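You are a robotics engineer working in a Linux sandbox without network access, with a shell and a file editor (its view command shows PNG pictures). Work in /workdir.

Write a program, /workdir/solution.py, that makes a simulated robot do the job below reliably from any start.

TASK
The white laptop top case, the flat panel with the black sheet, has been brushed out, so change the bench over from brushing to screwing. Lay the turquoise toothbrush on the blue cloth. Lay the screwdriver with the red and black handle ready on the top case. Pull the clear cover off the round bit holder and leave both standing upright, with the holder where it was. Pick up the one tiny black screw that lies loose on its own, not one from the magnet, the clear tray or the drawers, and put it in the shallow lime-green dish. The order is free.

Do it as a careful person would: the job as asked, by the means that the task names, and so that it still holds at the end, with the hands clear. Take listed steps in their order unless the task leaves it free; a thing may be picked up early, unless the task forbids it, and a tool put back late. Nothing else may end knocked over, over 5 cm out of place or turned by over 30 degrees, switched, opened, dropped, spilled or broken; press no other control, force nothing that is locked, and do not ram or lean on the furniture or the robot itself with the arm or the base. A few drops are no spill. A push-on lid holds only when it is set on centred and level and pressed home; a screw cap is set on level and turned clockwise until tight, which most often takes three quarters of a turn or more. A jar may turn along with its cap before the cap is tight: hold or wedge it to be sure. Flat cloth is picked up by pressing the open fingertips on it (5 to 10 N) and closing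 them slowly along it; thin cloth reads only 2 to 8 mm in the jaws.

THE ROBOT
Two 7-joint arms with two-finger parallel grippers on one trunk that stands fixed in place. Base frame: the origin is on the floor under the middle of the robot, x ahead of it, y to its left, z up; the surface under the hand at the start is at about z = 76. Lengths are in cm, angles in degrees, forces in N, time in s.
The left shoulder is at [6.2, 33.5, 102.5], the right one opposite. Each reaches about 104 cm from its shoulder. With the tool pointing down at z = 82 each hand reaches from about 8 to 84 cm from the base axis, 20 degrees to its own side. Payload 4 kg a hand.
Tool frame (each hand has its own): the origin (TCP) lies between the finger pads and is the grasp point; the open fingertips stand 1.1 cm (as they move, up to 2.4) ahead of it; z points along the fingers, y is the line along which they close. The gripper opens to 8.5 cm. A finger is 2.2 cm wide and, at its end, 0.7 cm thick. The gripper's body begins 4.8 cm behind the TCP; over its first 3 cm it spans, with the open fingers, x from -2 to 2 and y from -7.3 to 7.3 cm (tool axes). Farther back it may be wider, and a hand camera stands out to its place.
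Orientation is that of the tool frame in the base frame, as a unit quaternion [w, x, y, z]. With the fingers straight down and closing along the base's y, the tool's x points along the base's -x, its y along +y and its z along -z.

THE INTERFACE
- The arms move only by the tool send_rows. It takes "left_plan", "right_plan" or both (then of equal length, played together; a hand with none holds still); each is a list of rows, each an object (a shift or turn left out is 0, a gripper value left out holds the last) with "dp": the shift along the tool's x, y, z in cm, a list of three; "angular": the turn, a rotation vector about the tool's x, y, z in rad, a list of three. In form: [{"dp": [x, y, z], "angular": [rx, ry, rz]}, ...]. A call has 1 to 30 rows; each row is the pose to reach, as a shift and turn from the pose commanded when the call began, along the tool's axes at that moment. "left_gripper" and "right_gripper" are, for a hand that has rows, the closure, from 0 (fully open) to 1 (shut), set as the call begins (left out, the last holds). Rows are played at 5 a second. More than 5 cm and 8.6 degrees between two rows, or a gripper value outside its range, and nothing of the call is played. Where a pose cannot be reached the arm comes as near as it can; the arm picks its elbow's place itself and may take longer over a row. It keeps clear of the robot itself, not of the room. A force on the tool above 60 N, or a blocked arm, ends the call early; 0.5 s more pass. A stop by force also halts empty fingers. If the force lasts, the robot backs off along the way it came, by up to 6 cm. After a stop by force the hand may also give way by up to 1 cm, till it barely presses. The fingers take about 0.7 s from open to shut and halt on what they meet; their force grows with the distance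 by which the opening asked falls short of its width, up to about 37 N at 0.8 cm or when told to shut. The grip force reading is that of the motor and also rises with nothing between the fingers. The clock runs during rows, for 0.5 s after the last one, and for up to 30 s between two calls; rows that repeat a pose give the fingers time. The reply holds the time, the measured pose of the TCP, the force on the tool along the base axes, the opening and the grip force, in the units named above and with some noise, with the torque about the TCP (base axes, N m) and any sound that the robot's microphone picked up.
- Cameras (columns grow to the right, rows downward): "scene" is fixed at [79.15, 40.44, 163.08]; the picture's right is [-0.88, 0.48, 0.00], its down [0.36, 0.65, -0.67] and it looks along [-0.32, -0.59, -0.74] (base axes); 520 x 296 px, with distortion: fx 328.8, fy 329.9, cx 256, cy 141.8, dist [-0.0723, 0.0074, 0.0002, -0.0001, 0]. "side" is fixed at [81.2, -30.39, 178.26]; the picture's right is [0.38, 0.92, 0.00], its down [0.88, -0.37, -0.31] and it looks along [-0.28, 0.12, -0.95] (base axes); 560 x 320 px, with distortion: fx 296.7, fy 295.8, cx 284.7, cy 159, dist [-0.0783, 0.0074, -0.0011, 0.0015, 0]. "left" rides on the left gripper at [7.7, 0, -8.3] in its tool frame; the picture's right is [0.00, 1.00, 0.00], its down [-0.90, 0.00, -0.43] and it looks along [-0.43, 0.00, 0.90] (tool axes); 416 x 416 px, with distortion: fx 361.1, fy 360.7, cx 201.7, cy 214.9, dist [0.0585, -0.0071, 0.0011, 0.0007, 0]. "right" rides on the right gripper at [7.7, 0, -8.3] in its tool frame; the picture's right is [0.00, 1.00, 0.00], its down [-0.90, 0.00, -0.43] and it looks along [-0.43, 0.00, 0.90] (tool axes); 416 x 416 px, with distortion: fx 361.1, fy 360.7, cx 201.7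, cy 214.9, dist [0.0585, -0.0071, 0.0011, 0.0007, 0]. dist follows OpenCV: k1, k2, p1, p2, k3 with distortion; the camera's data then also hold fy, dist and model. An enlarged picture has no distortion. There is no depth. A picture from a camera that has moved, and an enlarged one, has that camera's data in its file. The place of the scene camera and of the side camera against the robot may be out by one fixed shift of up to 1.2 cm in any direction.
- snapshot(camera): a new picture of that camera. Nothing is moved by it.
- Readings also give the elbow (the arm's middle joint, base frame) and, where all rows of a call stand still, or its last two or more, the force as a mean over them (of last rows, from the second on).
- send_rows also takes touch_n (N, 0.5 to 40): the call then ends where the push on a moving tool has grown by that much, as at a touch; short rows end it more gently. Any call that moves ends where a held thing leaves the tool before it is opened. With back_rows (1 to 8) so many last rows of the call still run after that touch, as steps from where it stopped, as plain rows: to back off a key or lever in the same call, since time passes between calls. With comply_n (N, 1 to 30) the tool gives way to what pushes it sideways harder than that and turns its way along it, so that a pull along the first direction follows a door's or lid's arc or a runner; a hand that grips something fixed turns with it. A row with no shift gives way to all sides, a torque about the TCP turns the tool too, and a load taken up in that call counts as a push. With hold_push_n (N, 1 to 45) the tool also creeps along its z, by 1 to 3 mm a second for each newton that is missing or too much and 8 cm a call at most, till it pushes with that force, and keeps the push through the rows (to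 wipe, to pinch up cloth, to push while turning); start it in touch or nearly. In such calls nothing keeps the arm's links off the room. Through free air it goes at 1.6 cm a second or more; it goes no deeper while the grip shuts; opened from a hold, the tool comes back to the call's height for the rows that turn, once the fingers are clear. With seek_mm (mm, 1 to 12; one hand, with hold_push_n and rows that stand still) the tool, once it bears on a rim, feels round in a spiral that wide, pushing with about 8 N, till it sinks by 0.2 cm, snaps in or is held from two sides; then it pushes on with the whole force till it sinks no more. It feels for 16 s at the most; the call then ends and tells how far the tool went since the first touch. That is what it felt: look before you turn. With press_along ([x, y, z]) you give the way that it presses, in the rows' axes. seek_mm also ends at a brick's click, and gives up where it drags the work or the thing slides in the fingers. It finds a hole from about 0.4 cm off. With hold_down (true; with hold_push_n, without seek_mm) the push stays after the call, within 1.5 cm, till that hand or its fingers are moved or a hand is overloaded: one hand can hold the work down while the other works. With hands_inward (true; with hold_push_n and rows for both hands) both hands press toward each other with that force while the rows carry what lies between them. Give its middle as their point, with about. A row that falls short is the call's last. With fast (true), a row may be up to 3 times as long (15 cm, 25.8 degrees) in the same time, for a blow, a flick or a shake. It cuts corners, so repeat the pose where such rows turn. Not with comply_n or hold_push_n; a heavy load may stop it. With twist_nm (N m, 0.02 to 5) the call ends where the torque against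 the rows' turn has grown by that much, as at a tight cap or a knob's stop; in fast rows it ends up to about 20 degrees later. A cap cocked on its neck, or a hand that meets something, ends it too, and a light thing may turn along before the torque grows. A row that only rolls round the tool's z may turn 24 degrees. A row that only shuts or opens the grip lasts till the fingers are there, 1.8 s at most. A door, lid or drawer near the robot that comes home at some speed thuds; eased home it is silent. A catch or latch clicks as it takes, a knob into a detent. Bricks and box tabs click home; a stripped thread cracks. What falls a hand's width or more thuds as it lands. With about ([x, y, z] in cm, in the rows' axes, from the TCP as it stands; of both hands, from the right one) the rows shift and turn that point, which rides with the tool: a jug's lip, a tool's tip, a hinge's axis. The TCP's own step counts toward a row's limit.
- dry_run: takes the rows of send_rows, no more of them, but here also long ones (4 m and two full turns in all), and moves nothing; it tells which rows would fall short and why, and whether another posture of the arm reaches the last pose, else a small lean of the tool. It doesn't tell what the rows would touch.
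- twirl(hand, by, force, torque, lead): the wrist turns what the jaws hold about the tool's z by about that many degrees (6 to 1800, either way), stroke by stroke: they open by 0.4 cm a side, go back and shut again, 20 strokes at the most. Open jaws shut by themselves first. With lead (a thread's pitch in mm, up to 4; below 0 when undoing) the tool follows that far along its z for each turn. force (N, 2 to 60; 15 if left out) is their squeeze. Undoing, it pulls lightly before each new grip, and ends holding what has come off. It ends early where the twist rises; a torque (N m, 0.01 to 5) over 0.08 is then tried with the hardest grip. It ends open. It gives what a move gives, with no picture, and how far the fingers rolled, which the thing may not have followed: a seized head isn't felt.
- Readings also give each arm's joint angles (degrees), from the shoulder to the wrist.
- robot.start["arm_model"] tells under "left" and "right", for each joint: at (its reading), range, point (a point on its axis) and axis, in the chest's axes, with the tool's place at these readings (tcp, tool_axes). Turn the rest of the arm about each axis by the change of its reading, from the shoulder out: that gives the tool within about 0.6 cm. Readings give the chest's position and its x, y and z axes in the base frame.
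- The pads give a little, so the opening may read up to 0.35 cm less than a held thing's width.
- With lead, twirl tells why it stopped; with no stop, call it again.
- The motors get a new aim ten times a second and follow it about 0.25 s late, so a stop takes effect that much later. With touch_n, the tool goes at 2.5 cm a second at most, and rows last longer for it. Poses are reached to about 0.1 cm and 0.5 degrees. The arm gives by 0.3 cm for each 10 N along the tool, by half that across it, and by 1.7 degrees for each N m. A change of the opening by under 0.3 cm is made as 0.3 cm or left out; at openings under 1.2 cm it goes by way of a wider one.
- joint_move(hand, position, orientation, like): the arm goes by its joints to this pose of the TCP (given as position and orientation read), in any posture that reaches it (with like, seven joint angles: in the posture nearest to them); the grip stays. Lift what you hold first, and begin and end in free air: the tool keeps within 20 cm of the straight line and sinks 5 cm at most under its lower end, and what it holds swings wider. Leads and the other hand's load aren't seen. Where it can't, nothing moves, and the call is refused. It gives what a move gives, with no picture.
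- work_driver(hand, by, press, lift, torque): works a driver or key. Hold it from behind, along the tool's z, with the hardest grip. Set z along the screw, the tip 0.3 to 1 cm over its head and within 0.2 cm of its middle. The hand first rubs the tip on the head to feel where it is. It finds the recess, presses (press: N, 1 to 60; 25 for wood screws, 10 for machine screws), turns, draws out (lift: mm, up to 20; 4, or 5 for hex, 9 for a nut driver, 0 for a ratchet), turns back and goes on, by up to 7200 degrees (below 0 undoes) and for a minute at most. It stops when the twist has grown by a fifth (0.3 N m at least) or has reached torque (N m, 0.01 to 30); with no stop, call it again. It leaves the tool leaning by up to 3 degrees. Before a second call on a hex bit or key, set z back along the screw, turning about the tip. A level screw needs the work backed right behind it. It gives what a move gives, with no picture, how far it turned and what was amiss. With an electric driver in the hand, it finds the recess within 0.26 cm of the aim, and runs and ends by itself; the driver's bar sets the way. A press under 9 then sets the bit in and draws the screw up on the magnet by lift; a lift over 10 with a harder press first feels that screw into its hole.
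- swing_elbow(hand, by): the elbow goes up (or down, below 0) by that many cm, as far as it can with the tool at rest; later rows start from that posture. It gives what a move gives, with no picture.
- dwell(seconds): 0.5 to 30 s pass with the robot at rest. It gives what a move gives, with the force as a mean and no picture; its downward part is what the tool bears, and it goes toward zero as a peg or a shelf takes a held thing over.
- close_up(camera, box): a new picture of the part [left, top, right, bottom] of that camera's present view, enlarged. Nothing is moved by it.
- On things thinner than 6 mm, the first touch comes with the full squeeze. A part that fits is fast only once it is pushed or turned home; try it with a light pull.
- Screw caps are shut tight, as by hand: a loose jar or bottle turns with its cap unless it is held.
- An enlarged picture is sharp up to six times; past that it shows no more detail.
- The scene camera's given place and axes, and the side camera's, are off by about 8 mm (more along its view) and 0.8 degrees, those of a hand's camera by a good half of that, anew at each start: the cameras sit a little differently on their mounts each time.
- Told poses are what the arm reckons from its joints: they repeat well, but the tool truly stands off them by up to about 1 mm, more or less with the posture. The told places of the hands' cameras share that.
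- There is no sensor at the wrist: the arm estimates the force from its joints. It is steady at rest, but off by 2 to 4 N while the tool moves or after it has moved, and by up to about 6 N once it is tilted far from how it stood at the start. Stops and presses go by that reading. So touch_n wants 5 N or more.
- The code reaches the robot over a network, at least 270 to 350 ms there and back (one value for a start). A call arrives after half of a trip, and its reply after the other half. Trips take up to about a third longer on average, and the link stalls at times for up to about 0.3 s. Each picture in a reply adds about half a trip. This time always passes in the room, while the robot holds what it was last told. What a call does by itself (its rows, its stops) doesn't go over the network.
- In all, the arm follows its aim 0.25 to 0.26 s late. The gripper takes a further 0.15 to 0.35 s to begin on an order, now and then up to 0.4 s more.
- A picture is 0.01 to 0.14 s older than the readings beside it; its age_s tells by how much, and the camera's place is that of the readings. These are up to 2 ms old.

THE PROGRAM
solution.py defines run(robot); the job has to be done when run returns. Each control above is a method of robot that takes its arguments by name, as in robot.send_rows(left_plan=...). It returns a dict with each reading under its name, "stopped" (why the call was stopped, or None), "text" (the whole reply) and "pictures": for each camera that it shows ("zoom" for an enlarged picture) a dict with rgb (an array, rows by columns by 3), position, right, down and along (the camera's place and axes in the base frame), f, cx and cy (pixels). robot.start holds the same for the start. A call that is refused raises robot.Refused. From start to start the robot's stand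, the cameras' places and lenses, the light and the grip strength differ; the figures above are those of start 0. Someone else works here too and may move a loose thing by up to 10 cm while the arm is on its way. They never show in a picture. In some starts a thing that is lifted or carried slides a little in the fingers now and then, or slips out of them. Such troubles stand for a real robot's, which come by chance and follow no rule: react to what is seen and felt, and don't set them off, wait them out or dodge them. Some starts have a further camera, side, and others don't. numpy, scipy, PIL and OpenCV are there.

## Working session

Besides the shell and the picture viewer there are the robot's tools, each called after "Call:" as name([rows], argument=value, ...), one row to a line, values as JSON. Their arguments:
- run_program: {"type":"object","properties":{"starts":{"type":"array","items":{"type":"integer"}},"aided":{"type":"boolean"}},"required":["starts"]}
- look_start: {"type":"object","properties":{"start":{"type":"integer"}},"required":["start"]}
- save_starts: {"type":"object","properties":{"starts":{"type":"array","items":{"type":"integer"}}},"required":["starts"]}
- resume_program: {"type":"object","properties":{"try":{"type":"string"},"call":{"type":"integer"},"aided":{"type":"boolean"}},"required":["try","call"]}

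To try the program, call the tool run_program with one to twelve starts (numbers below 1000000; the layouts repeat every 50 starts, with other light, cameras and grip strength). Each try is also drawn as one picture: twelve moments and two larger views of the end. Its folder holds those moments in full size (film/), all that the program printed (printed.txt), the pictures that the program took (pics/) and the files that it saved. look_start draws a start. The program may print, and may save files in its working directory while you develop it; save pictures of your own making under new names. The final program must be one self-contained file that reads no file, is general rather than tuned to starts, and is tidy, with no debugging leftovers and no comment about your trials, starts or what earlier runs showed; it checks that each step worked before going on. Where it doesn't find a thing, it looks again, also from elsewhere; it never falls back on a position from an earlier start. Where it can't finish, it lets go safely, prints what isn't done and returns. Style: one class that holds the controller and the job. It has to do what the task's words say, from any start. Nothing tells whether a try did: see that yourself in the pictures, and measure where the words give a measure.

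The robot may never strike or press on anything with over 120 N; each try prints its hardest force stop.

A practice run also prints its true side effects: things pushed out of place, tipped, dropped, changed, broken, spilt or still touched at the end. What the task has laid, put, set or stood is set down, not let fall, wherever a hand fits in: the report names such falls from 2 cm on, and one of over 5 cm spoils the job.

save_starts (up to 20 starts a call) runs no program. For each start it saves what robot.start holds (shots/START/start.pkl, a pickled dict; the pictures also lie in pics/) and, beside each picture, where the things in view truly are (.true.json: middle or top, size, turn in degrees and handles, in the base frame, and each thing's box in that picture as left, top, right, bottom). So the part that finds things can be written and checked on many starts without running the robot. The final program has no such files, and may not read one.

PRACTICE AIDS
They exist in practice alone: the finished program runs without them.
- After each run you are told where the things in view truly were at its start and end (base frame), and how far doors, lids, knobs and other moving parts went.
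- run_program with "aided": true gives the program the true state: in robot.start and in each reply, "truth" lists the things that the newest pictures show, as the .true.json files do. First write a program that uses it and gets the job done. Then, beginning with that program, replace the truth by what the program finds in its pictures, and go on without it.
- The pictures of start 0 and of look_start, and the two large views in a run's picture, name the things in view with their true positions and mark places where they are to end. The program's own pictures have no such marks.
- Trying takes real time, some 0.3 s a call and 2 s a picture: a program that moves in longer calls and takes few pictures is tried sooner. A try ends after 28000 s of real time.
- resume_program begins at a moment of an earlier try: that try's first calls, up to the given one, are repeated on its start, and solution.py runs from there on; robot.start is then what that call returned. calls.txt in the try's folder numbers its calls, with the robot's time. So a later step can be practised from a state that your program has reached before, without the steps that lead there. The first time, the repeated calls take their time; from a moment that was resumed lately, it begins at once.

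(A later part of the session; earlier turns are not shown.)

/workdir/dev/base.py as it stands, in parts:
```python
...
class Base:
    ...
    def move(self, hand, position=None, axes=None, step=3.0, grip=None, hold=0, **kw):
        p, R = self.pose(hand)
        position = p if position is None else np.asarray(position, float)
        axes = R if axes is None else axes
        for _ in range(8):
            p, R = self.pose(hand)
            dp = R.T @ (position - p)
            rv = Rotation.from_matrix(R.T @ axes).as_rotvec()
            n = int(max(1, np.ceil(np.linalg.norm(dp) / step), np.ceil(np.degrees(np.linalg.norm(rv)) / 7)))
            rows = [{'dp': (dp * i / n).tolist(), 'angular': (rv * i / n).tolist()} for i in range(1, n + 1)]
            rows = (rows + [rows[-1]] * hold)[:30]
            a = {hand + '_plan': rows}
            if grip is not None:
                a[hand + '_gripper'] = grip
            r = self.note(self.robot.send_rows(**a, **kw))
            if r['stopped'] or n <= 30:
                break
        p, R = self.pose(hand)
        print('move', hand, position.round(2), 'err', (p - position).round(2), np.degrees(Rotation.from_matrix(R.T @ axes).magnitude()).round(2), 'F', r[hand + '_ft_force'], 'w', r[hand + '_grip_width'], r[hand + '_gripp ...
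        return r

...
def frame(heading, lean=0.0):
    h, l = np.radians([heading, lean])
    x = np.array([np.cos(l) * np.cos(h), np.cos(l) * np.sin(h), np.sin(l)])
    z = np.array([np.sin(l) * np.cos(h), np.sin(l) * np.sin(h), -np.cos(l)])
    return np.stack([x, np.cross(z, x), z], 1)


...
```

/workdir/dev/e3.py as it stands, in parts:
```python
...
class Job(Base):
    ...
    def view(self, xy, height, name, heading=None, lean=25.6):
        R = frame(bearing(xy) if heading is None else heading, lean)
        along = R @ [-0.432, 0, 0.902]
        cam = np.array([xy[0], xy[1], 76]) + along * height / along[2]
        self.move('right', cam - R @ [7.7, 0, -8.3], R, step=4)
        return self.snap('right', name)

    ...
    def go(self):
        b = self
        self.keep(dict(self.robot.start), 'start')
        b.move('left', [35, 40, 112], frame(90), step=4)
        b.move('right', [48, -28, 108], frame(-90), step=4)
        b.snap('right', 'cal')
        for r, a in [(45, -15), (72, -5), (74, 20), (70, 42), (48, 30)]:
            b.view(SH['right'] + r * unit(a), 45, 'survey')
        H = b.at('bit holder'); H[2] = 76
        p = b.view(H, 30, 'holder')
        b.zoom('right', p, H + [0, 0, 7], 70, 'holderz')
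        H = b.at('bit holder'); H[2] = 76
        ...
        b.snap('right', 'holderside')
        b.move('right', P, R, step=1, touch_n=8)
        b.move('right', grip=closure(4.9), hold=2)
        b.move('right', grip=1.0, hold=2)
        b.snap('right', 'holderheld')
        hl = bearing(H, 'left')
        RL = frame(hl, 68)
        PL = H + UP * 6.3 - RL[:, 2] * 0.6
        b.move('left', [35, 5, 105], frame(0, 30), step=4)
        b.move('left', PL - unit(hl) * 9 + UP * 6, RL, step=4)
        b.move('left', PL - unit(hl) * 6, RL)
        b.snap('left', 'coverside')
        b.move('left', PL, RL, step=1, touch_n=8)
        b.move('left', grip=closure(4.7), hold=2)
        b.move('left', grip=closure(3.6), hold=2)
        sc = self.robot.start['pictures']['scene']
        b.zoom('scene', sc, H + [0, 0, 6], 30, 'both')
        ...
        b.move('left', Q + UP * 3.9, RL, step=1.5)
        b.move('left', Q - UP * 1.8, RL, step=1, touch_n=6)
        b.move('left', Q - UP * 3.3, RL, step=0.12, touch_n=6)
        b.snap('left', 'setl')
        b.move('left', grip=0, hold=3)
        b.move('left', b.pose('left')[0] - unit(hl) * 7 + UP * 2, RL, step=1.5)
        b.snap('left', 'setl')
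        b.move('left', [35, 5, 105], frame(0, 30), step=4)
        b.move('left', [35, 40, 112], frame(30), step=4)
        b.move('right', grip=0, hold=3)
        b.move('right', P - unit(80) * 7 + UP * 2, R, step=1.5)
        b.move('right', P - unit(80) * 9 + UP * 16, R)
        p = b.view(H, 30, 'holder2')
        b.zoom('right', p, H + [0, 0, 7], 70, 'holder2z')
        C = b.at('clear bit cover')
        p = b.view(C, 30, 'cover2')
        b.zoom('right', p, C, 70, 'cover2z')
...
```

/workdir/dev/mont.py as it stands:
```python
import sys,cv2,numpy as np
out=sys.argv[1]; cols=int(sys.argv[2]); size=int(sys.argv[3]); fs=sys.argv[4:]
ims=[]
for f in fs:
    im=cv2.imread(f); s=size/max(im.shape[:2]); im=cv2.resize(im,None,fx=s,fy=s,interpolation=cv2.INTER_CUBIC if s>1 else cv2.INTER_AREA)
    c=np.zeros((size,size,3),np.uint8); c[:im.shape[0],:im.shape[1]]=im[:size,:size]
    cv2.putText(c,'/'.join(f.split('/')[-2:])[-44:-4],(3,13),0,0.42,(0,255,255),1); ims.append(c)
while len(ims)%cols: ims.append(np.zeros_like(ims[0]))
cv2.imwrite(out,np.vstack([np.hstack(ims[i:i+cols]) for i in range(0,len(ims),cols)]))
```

Call:
run_program(starts=[1], aided=true)

```text
start 1: the program ran to its end; ended at 281 s after 173 calls; force stops 0; side effects: none; picture: runs/007_start1/film.png
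truly, at the start (base frame, cm): old toothbrush middle [76.0, -29.3, 77.3], turned 37.0 degrees; microfibre cloth middle [57.3, 3.8, 76.3], its own corners [[48.4, 12.0, 76.3], [49.1, -4.6, 76.3], [65.7, -4.2, 76.3], [65.1, 12.4, 76.3]], 100% lying open; red precision screwdriver middle [67.1, -12.0, 76.8], turned -90.0 degrees; laptop top case middle [88.3, -22.1, 76.8], turned -93.0 degrees; bit holder middle [51.0, -50.0, 78.3], turned -90.0 degrees; green parts dish middle [55.0, -32.0, 76.9], turned -90.0 degrees; clear bit cover middle [51.0, -50.0, 82.9], turned -90.0 degrees; laptop fan middle [69.9, -54.8, 77.2], turned to -0.0 degrees (shut 0.0, open 360.0)
truly, at the end (base frame, cm): old toothbrush middle [57.1, 3.6, 77.3], turned 43.0 degrees; microfibre cloth middle [57.1, 3.7, 76.3], its own corners [[48.4, 12.0, 76.3], [49.0, -4.6, 76.3], [65.4, -4.4, 76.3], [64.9, 12.1, 76.3]], 100% lying open; red precision screwdriver middle [88.4, -14.6, 77.5], turned -77.0 degrees; laptop top case middle [88.3, -22.1, 76.8], turned -93.0 degrees; bit holder middle [51.0, -50.0, 78.3], turned -90.0 degrees; bracket screw middle [54.9, -32.0, 76.6], turned -89.0 degrees; green parts dish middle [55.0, -32.0, 76.9], turned -90.0 degrees; driver bit middle [51.0, -48.6, 80.9], turned -90.0 degrees; driver bit middle [52.0, -49.0, 80.9], turned -90.0 degrees; driver bit middle [50.0, -49.0, 80.9], turned -90.0 degrees; clear bit cover middle [51.0, -50.0, 82.9], turned -90.0 degrees; driver bit middle [52.4, -50.0, 80.9], turned -90.0 degrees; driver bit middle [49.6, -50.0, 80.9], turned -90.0 degrees; driver bit middle [52.0, -51.0, 80.9], turned -90.0 degrees; driver bit middle [50.0, -51.0, 80.9], turned -90.0 degrees; driver bit middle [51.0, -51.4, 80.9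], turned -90.0 degrees
truly, parts that move: laptop fan turns from 0 (shut) to 360 (open) degrees: -0 at the start, -0 to -0 on the way, -0 at the end; laptop lid turns from 0 (shut) to 130 (open) degrees: 108.5 at the start, 108.5 to 108.5 on the way, 108.5 at the end; spray button slides from 0 (shut) to 2 (open) mm: -0 at the start, -0 to -0 on the way, -0 at the end; top tower drawer slides from 0 (shut) to 95 (open) mm: 0 at the start, 0 to 0 on the way, 0 at the end; fourth tower drawer slides from 0 (shut) to 95 (open) mm: 0 at the start, 0 to 0 on the way, 0 at the end; third tower drawer slides from 0 (shut) to 95 (open) mm: 0 at the start, 0 to 0 on the way, 0 at the end; second tower drawer slides from 0 (shut) to 95 (open) mm: 56 at the start, 56 to 56 on the way, 56 at the end
r [-0.05  0.03 -0.15] 0.18 F [0.5, 2.8, 0.2] w 3.0 0.0 None [18.1, 39.7, 20.0, 74.4, -26.3, 31.4, 19.2] t 248.3
move right [ 51.64 -32.1   90.19] err [-0.03  0.03  0.29] 0.39 F [0.6, 2.2, -1.6] w 3.0 0.2 None [16.6, 17.3, 19.3, 124.2, -25.1, 15.1, 25.4] t 251.3
move right [ 69.67 -42.53  90.19] err [-0.04  0.04 -0.02] 0.49 F [0.4, 0.5, 0.0] w 3.0 0.0 None [5.4, 38.1, 23.5, 88.5, -29.1, 33.2, 23.7] t 254.5
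move right [ 73.  -43.   82.1] err [ 0.01 -0.06  0.07] 0.43 F [0.8, 0.3, 0.4] w 1.73 0.1 None [-0.9, 63.6, 24.3, 43.7, -22.1, 75.8, 17.5] t 257.6
move right [ 73.  -43.   79.1] err [ 0.    0.02 -0.12] 0.32 F [0.9, -0.4, -0.5] w 1.73 0.2 None [-0.8, 65.6, 23.6, 45.3, -22.3, 72.3, 18.3] t 259.2
move right [ 73.  -43.   77.9] err [0.05 0.   0.69] 0.26 F [-1.4, 0.1, 0.4] w 1.73 0.0 stopped in row 12 (right hand): the force on the tool changed by as much as was asked; the commanded pose now lies on the row's line, as far along as the tool got [-1.1, 65.9, 23.3, 45.2, -22.5, 72.2, 18.2] t 262.3
move right [ 73.05 -43.    78.59] err [ 0.01 -0.01  0.01] 0.11 F [-1.3, 0.0, -0.9] w 0.48 35.5 None [-1.1, 65.9, 23.3, 45.2, -22.5, 72.1, 18.2] t 264.8
move right [ 73.  -43.   81.6] err [ 0.01  0.03 -0.07] 0.28 F [-0.2, -0.2, -1.9] w 0.48 36.0 None [-1.2, 63.9, 23.4, 43.9, -21.9, 75.2, 17.7] t 266.9
  CHANGE sz bracket screw [73.0, -43.0, 76.4] -> [72.9, -43.0, 79.3] -90.0 1
move right [ 55.  -32.   81.5] err [-0.01 -0.15 -0.05] 0.2 F [0.2, 0.4, -1.2] w 0.48 35.6 None [15.8, 41.2, 23.6, 96.2, -21.0, 47.2, 17.0] t 271.1
move right [ 55.  -32.   79.3] err [ 0.   -0.02  0.05] 0.16 F [0.3, -0.3, -1.1] w 0.48 35.7 None [15.2, 43.2, 22.5, 96.9, -22.0, 44.3, 17.6] t 272.1
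move right [ 55. -32.  78.] err [0.03 0.02 0.83] 0.36 F [-0.5, -0.3, -1.4] w 0.48 35.3 stopped in row 10 (right hand): the force on the tool changed by as much as was asked; the commanded pose now lies on the row's line, as far along as the tool got [15.0, 43.7, 22.1, 97.1, -22.0, 43.7, 18.1] t 274.9
move right [ 55.03 -31.98  78.83] err [0.   0.01 0.  ] 0.0 F [-0.1, -0.4, -1.7] w 2.09 0.1 None [15.0, 43.7, 22.1, 97.0, -22.0, 43.7, 18.1] t 276.9
  CHANGE sz bracket screw [72.9, -43.0, 79.3] -> [54.9, -32.0, 76.6] -89.0 0
move right [ 55. -32.  84.] err [-0.08  0.    0.04] 0.26 F [0.5, -0.1, -2.4] w 2.09 0.1 None [16.3, 38.5, 24.1, 95.4, -19.3, 50.0, 15.5] t 278.6
move right [ 51.64 -32.1   87.19] err [ 0.02 -0.05 -0.08] 0.33 F [0.8, 1.8, -0.1] w 2.09 0.0 None [7.9, 21.6, 9.2, 126.2, -29.6, 8.1, 30.3] t 280.4
```

```bash
cd /workdir/runs/007_start1; sed 's/the commanded pose[a-z ,'"'"']*//; s/the force on the tool changed by as much as was asked/TOUCH/' printed.txt | head -72 | cut -c1-200;  python3 ../../dev/mont.py /tmp/m.png 4 420 *holderside*png *holderheld*png *coverside*png *both*png *pulled*png *setl*png *holder2_*png *case*png
```

```text
move left [ 35.  40. 112.] err [  2.49 -10.79   0.71] 22.02 F [0.2, -2.8, 0.9] w 8.52 0.1 None [-41.4, 52.2, -126.0, 90.1, 46.2, 117.2, 175.2] t 3.9
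move right [ 48. -28. 108.] err [-0.04  0.03  0.02] 0.11 F [-0.6, -1.2, -0.7] w 8.52 0.0 None [27.6, 15.9, 28.5, 82.9, -7.5, 83.2, -89.1] t 7.3
move right [ 46.42 -44.28 110.19] err [-0.01 -0.04 -0.03] 0.31 F [-0.3, 3.0, 0.0] w 8.52 0.0 None [17.4, -4.6, 31.3, 105.8, 3.2, 52.4, -2.1] t 10.9
move right [ 74.57 -39.48 110.19] err [ 0.05  0.03 -0.15] 0.4 F [-1.5, 2.9, 1.5] w 8.52 0.1 None [6.8, 36.4, 28.1, 53.2, -21.1, 69.0, 11.1] t 13.7
move right [ 72.58  -9.34 110.19] err [-0.14  0.08  0.  ] 0.56 F [1.0, 1.7, -0.9] w 8.52 0.1 None [28.7, 38.1, 21.9, 48.9, -16.5, 69.3, 8.4] t 16.6
move right [ 55.72  11.09 110.19] err [ 0.04 -0.12  0.13] 0.09 F [-0.5, 2.2, -0.5] w 8.52 0.1 None [49.9, 31.1, 17.1, 60.2, -12.0, 64.4, 7.5] t 19.2
move right [ 44.86 -11.18 110.19] err [-0.02 -0.01 -0.1 ] 0.44 F [-0.3, 3.4, -1.2] w 8.52 0.0 None [50.7, 0.0, 22.5, 102.0, -1.5, 52.4, 2.6] t 22.0
move right [ 47.84 -48.84  95.19] err [-0.04 -0.01  0.09] 0.1 F [2.1, 2.5, 1.3] w 8.52 0.1 None [16.4, 12.3, 44.6, 121.7, -25.7, 25.9, 26.2] t 25.6
move right [ 49.24 -59.99  94.17] err [ 0.07  0.05 -0.03] 0.44 F [2.3, 0.5, -3.9] w 8.52 0.0 None [-56.4, 64.1, -5.1, 50.0, -39.9, 111.3, 133.6] t 30.9
move right [ 49.59 -58.02  80.17] err [0.04 0.04 0.05] 0.27 F [2.6, 1.0, -2.4] w 8.52 0.0 None [-54.9, 74.4, -3.7, 54.6, -38.6, 99.9, 143.2] t 32.8
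move right [ 50.8  -51.13  78.17] err [-0.02 -0.02  0.05] 0.32 F [1.9, -0.8, -2.0] w 8.52 0.1 None [-50.9, 71.4, -4.5, 68.0, -40.9, 89.2, 147.1] t 36.9
move right [ 50.78 -51.15  78.22] err [ 0.   -0.02 -0.03] 0.16 F [2.3, -0.6, -3.1] w 4.92 0.1 None [-50.9, 71.4, -4.5, 67.9, -40.9, 89.2, 147.1] t 38.7
move right [ 50.78 -51.17  78.19] err [ 0.   -0.01  0.01] 0.0 F [2.1, -0.4, -3.0] w 4.44 37.9 None [-50.9, 71.4, -4.5, 68.0, -40.9, 89.1, 147.2] t 40.5
move left [ 35.   5. 105.] err [ 2.36 23.83  7.5 ] 113.1 F [0.2, 0.8, 2.2] w 8.52 0.0 None [-40.5, 52.0, -125.9, 90.7, 46.3, 117.2, 175.7] t 41.9
move left [ 46.48 -41.58  88.52] err [-7.29 55.29 18.74] 136.28 F [-1.0, 0.6, -0.6] w 8.52 0.1 None [-8.1, 56.3, -122.5, 104.0, 67.7, 117.3, 175.4] t 44.1
move left [ 47.9  -44.22  82.52] err [-8.66 56.16 23.93] 132.49 F [-0.1, 0.2, 1.2] w 8.52 0.1 None [-4.3, 57.1, -121.0, 105.3, 70.4, 117.6, 175.4] t 45.0
move left [ 50.74 -49.51  82.52] err [-11.4   54.14  20.3 ] 117.96 F [-0.5, 0.7, 0.9] w 8.52 0.0 None [9.1, 60.6, -113.1, 110.8, 83.0, 117.4, 175.3] t 56.6
move left [ 39.34   4.63 102.82] err [0.   0.01 0.  ] 0.0 F [-0.5, 0.6, 1.0] w 4.73 0.0 None [9.1, 60.6, -113.2, 110.8, 83.0, 117.4, 175.3] t 58.6
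move left [ 39.34   4.64 102.82] err [ 0.    0.   -0.02] 0.0 F [-0.5, 0.8, 1.4] w 3.65 0.0 None [9.1, 60.6, -113.1, 110.9, 83.0, 117.3, 175.3] t 60.4
move left [ 50.74 -49.51  82.82] err [-11.7   51.03  18.49] 111.96 F [0.9, -0.3, 0.0] w 3.65 0.1 None [14.9, 61.7, -108.3, 112.3, 88.2, 117.1, 175.3] t 71.4
  right [50.78, -51.18, 78.19] [2.2, -0.9, -2.3] 4.44 []
move left [ 50.74 -49.51  83.12] err [-11.94  49.88  17.93] 109.7 F [2.6, 0.6, -0.7] w 3.65 0.0 None [17.2, 61.2, -105.8, 112.6, 89.8, 116.8, 175.2] t 81.0
  right [50.78, -51.18, 78.19] [2.1, -0.9, -2.4] 4.44 []
move left [ 50.74 -49.51  83.72] err [-12.1   49.03  17.5 ] 108.37 F [-0.1, -0.3, 1.7] w 3.65 0.1 None [19.2, 60.6, -103.9, 111.6, 90.4, 117.0, 175.7] t 90.5
  right [50.78, -51.18, 78.19] [2.1, -0.9, -2.2] 4.44 []
move left [ 50.74 -49.51  84.92] err [-12.26  47.39  15.59] 105.5 F [0.4, 1.4, 2.2] w 3.65 0.0 None [21.1, 56.3, -96.3, 112.2, 91.0, 110.4, 175.1] t 100.4
  right [50.78, -51.18, 78.19] [2.1, -0.9, -2.3] 4.44 []
move left [ 50.74 -49.51  86.42] err [-10.98  46.22  13.33] 103.96 F [0.0, 0.0, 0.0] w 3.65 0.0 None [21.3, 54.2, -90.7, 112.7, 93.4, 104.8, 175.1] t 109.9
  right [50.78, -51.18, 78.19] [1.8, -1.0, -2.2] 4.44 []
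move left [ 43.24 -45.01  86.42] err [-3.48 41.52 13.28] 103.35 F [1.1, 1.1, -0.9] w 3.65 0.1 None [21.7, 51.8, -87.8, 112.6, 92.4, 101.7, 175.5] t 112.2
move left [ 43.24 -45.01  80.72] err [-0.83 10.96  4.9 ] 27.04 F [0.4, -0.1, 2.5] w 3.65 0.0 None [76.8, 57.3, 9.9, 96.9, 148.9, 41.4, 169.4] t 132.5
move left [ 43.24 -45.01  79.22] err [-0.01 -0.05  0.11] 0.15 F [-0.4, -1.1, 1.9] w 3.65 0.0 None [69.6, 70.4, 7.4, 74.4, 175.9, 32.1, 174.9] t 157.0
move left [ 43.23 -45.06  79.33] err [ 0.    0.01 -0.09] 0.12 F [0.0, -1.9, 1.7] w 8.52 0.1 None [69.6, 70.5, 7.3, 74.4, 175.9, 32.2, 174.9] t 160.6
move left [ 39.92 -38.88  81.24] err [ 0.07 -0.03  0.  ] 0.46 F [0.3, -3.0, 1.7] w 8.52 0.0 None [71.4, 63.5, 8.1, 91.9, 175.7, 42.7, 174.6] t 162.4
move left [ 35.   5. 105.] err [ 0.2   0.11 -0.01] 0.27 F [0.0, 0.2, 1.4] w 8.52 0.1 None [135.3, 31.3, 106.1, 112.3, 162.0, -51.3, 154.6] t 167.0
move left [ 35.  40. 112.] err [-0.02  0.05  0.01] 0.37 F [0.5, -1.9, -0.3] w 8.52 0.1 None [106.0, 6.0, 129.7, 96.1, 175.3, -88.0, 174.2] t 169.9
move right [ 50.78 -51.18  78.19] err [0. 0. 0.] 0.0 F [2.4, -0.9, -2.5] w 8.52 0.0 None [-51.0, 71.4, -4.6, 67.9, -40.8, 89.1, 147.1] t 172.1
move right [ 49.59 -58.02  80.17] err [ 0.03 -0.06 -0.04] 0.26 F [1.9, 1.1, -3.2] w 8.52 0.0 None [-55.0, 74.6, -4.0, 53.9, -38.1, 100.2, 143.0] t 173.9
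move right [ 49.24 -59.99  94.17] err [-0.1   0.05  0.06] 0.25 F [2.9, 0.2, -2.5] w 8.52 0.1 None [-56.4, 63.6, -4.3, 50.9, -40.4, 111.1, 134.2] t 175.9
move right [ 47.84 -48.84  95.19] err [ 0.05  0.07 -0.06] 0.29 F [-0.4, 2.4, -1.3] w 8.52 0.1 None [14.2, 12.2, 42.0, 122.0, -25.3, 25.1, 26.1] t 180.3
move right [ 47.84 -48.84  95.19] err [-0.04 -0.09  0.06] 0.23 F [-0.2, 2.4, -1.3] w 8.52 0.0 None [14.7, 12.0, 42.6, 121.8, -24.6, 25.3, 25.1] t 182.1
move right [54.58  1.82 97.19] err [ 0.11 -0.03  0.13] 0.46 F [-0.5, 1.2, -1.2] w 8.52 0.1 None [49.0, 27.1, 21.0, 92.4, -18.7, 37.7, 16.0] t 187.2
move right [ 72.64 -29.5   89.19] err [0.02 0.09 0.1 ] 0.31 F [-1.0, 2.6, -0.6] w 8.52 0.1 None [16.7, 41.5, 23.7, 83.9, -29.0, 34.0, 22.3] t 191.2
move right [ 74.09 -30.74  82.9 ] err [0.02 0.01 0.01] 0.21 F [0.0, 2.2, -0.2] w 4.03 0.1 None [-1.1, 51.8, 6.0, 69.8, -25.1, 46.0, 56.9] t 193.5
move right [ 74.09 -30.74  78.9 ] err [-0.02  0.02 -0.04] 0.14 F [0.6, 1.2, 0.0] w 4.03 0.1 None [-1.8, 55.0, 4.6, 71.3, -25.8, 41.3, 58.6] t 196.3
move right [ 74.07 -30.72  78.86] err [ 0.02 -0.07  0.06] 0.0 F [0.3, 2.4, 1.7] w 1.44 38.6 None [-1.9, 55.0, 4.5, 71.2, -25.8, 41.4, 58.7] t 199.9
move right [ 74.09 -30.74  82.1 ] err [ 0.02 -0.02 -0.  ] 0.1 F [0.7, 0.0, -3.1] w 1.44 38.5 None [-0.8, 52.4, 6.6, 70.3, -26.2, 45.1, 57.9] t 201.5
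  CHANGE rodup old toothbrush [76.0, -29.3, 77.3] -> [76.0, -29.3, 80.4] 35.0 4
move right [55.61  2.11 82.1 ] err [ 0.02  0.1  -0.25] 0.56 F [0.9, 0.8, -1.0] w 1.44 38.5 None [40.0, 42.6, 10.7, 93.9, -25.4, 25.9, 32.8] t 206.5
  CHANGE rodover old toothbrush [76.0, -29.3, 80.4] -> [57.4, 3.8, 80.2] 43.0 4
move right [55.61  2.11 78.6 ] err [ 0.13 -0.03  0.48] 0.2 F [-0.4, 2.1, 0.9] w 1.44 38.7 stopped in row 17 (right hand): TOUCH; [38.4, 45.5, 8.5, 94.1, -26.0, 23.1, 34.0] t 211.8
  CHANGE roddown old toothbrush [57.4, 3.8, 80.2] -> [57.4, 3.7, 77.3] 44.0 2
move right [55.74  2.08 79.08] err [-0.13  0.05 -0.08] 0.0 F [-0.5, 2.2, 0.6] w 2.95 0.1 None [38.5, 45.5, 8.5, 94.2, -26.1, 22.9, 33.9] t 214.2
move right [55.61  2.13 85.  ] err [-0.01 -0.12  0.01] 0.12 F [1.6, 3.4, -1.9] w 3.0 0.0 None [40.5, 39.7, 12.0, 92.2, -23.2, 31.0, 30.5] t 215.6
  CHANGE rodleft old toothbrush [57.4, 3.7, 77.3] -> [57.1, 3.6, 77.3] 43.0 0
  CHANGE rodleft microfibre cloth [57.3, 3.7, 76.3] -> [57.1, 3.7, 76.3] None None
move right [54.58  1.82 97.19] err [0.02 0.02 0.02] 0.35 F [0.8, 1.6, -1.1] w 3.0 0.1 None [48.7, 27.0, 20.2, 92.7, -18.2, 37.1, 15.9] t 217.6
move right [ 79.94 -23.26  98.72] err [ 0.04  0.11 -0.05] 0.23 F [-1.0, 2.2, -1.0] w 3.0 0.0 None [19.8, 40.2, 23.2, 73.9, -29.1, 32.5, 20.8] t 221.4
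move right [ 63.93 -13.12  89.19] err [-0.01 -0.14 -0.11] 0.26 F [0.5, 2.0, -0.1] w 3.0 0.1 None [31.0, 35.0, 19.3, 96.4, -27.6, 26.5, 24.2] t 224.6
move right [ 64.71 -12.    82.86] err [ 0.09 -0.04  0.05] 0.26 F [0.7, 2.1, 0.6] w 4.01 0.0 None [46.3, 44.3, 29.6, 103.8, -36.2, 5.5, 5.0] t 226.8
move right [ 64.71 -12.    78.86] err [-0.09 -0.04 -0.04] 0.41 F [0.7, 1.8, 2.0] w 4.01 0.0 None [42.2, 47.9, 23.0, 104.6, -36.3, -1.1, 5.3] t 229.7
move right [ 64.62 -12.04  78.82] err [0.01 0.02 0.02] 0.51 F [0.7, 2.0, 1.0] w 1.51 38.6 None [41.6, 47.7, 22.2, 104.7, -35.8, -1.4, 5.7] t 232.5
move right [ 64.71 -12.    82.06] err [0.04 0.02 0.03] 0.27 F [-0.4, 1.8, -2.3] w 1.51 38.7 None [45.6, 45.0, 28.3, 103.9, -35.9, 4.4, 4.8] t 234.1
  CHANGE rodup red precision screwdriver [67.1, -12.0, 76.8] -> [67.2, -12.1, 80.0] -90.0 90
move right [ 85.97 -15.14  82.06] err [ 0.01  0.03 -0.12] 0.25 F [0.5, 1.3, -1.0] w 1.51 39.1 None [19.5, 61.6, 17.2, 59.0, -30.5, 27.7, 20.2] t 237.7
  CHANGE rodover red precision screwdriver [67.2, -12.1, 80.0] -> [88.4, -14.6, 79.9] -77.0 90
move right [ 85.97 -15.14  78.56] err [0.05 0.01 1.02] 0.14 F [1.1, 2.9, 1.5] w 1.51 38.7 stopped in row 16 (right hand): TOUCH; [19.0, 63.5, 16.1, 59.3, -30.7, 25.3, 20.8] t 242.1
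  CHANGE roddown red precision screwdriver [88.4, -14.6, 79.9] -> [88.4, -14.6, 77.5] -77.0 90
move right [ 86.02 -15.13  79.58] err [ 0.   -0.01  0.  ] 0.0 F [0.9, 2.8, 1.0] w 3.0 0.1 None [19.0, 63.5, 16.1, 59.3, -30.7, 25.3, 20.8] t 244.5
move right [ 86.02 -15.14  85.58] err [-0.01  0.07  0.  ] 0.14 F [-1.4, 1.4, -1.4] w 3.0 0.1 None [19.9, 59.0, 18.5, 57.6, -28.8, 31.6, 18.0] t 246.1
move right [ 79.94 -23.26  98.72] err [-0.05  0.03 -0.15] 0.18 F [0.5, 2.8, 0.2] w 3.0 0.0 None [18.1, 39.7, 20.0, 74.4, -26.3, 31.4, 19.2] t 248.3
move right [ 51.64 -32.1   90.19] err [-0.03  0.03  0.29] 0.39 F [0.6, 2.2, -1.6] w 3.0 0.2 None [16.6, 17.3, 19.3, 124.2, -25.1, 15.1, 25.4] t 251.3
```

View /tmp/m.png

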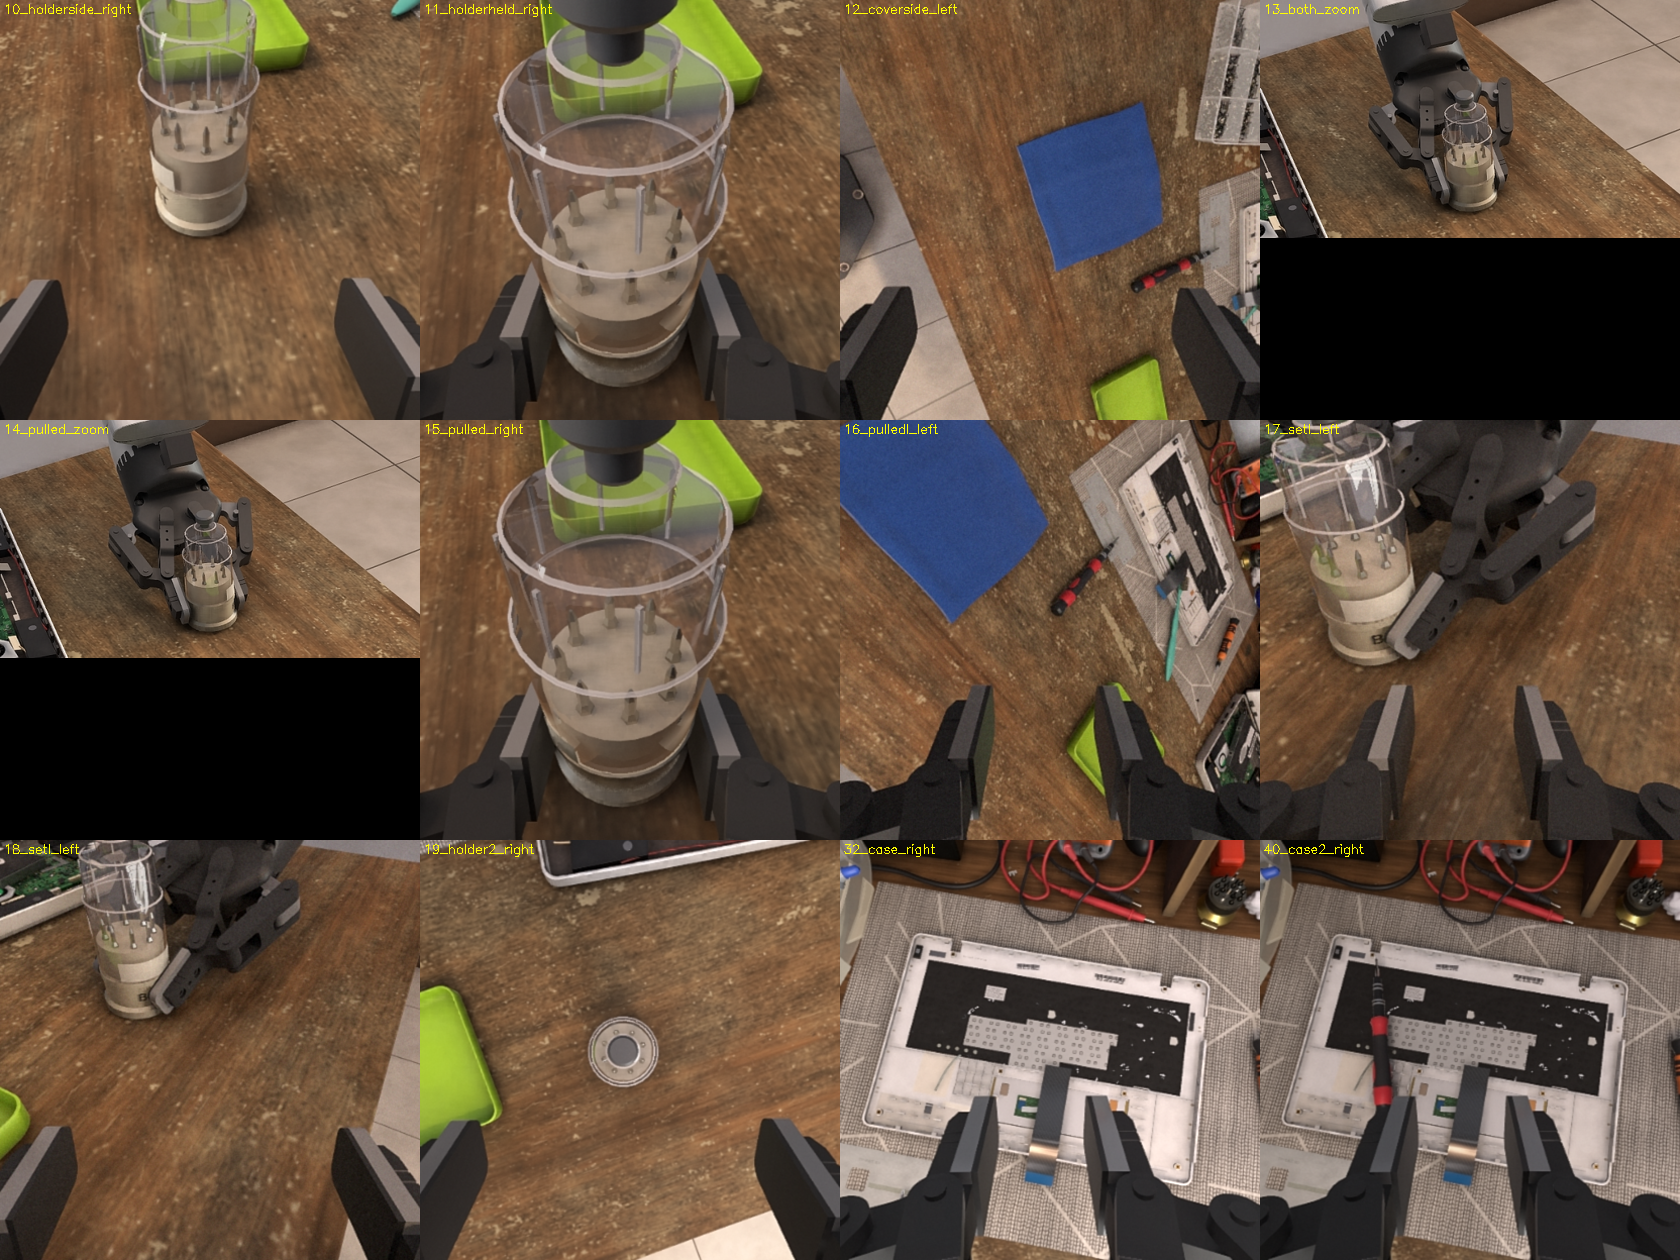

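```bash
cd /workdir; python3 - <<'E'
s=open('dev/e3.py').read()
s=s.replace("b.move('left', [35, 40, 112], frame(90), step=4)","b.move('left', [42, 40, 115], frame(-75), step=4)")
s=s.replace("b.move('left', [35, 5, 105], frame(0, 30), step=4)","b.move('left', [40, -12, 100], frame(-60, 35), step=4)")
s=s.replace("b.move('left', [35, 40, 112], frame(30), step=4)","b.move('left', [42, 40, 115], frame(-40), step=4)")
s=s.replace("R, step=4)\n        return self.snap","R, step=4, grip=0)\n        return self.snap")
open('dev/e3.py','w').write(s)
s=open('dev/base.py').read()
s=s.replace("r['stopped'], r[hand + '_joint angles']","r['stopped'] and r['stopped'][10:70], r[hand + '_joint angles']")
open('dev/base.py','w').write(s)
E
cat dev/base.py dev/e3.py > solution.py; cat >> solution.py <<'E'
    print('\n'.join(['.' * 100] * 0))
E
```

```text
(no output)
```

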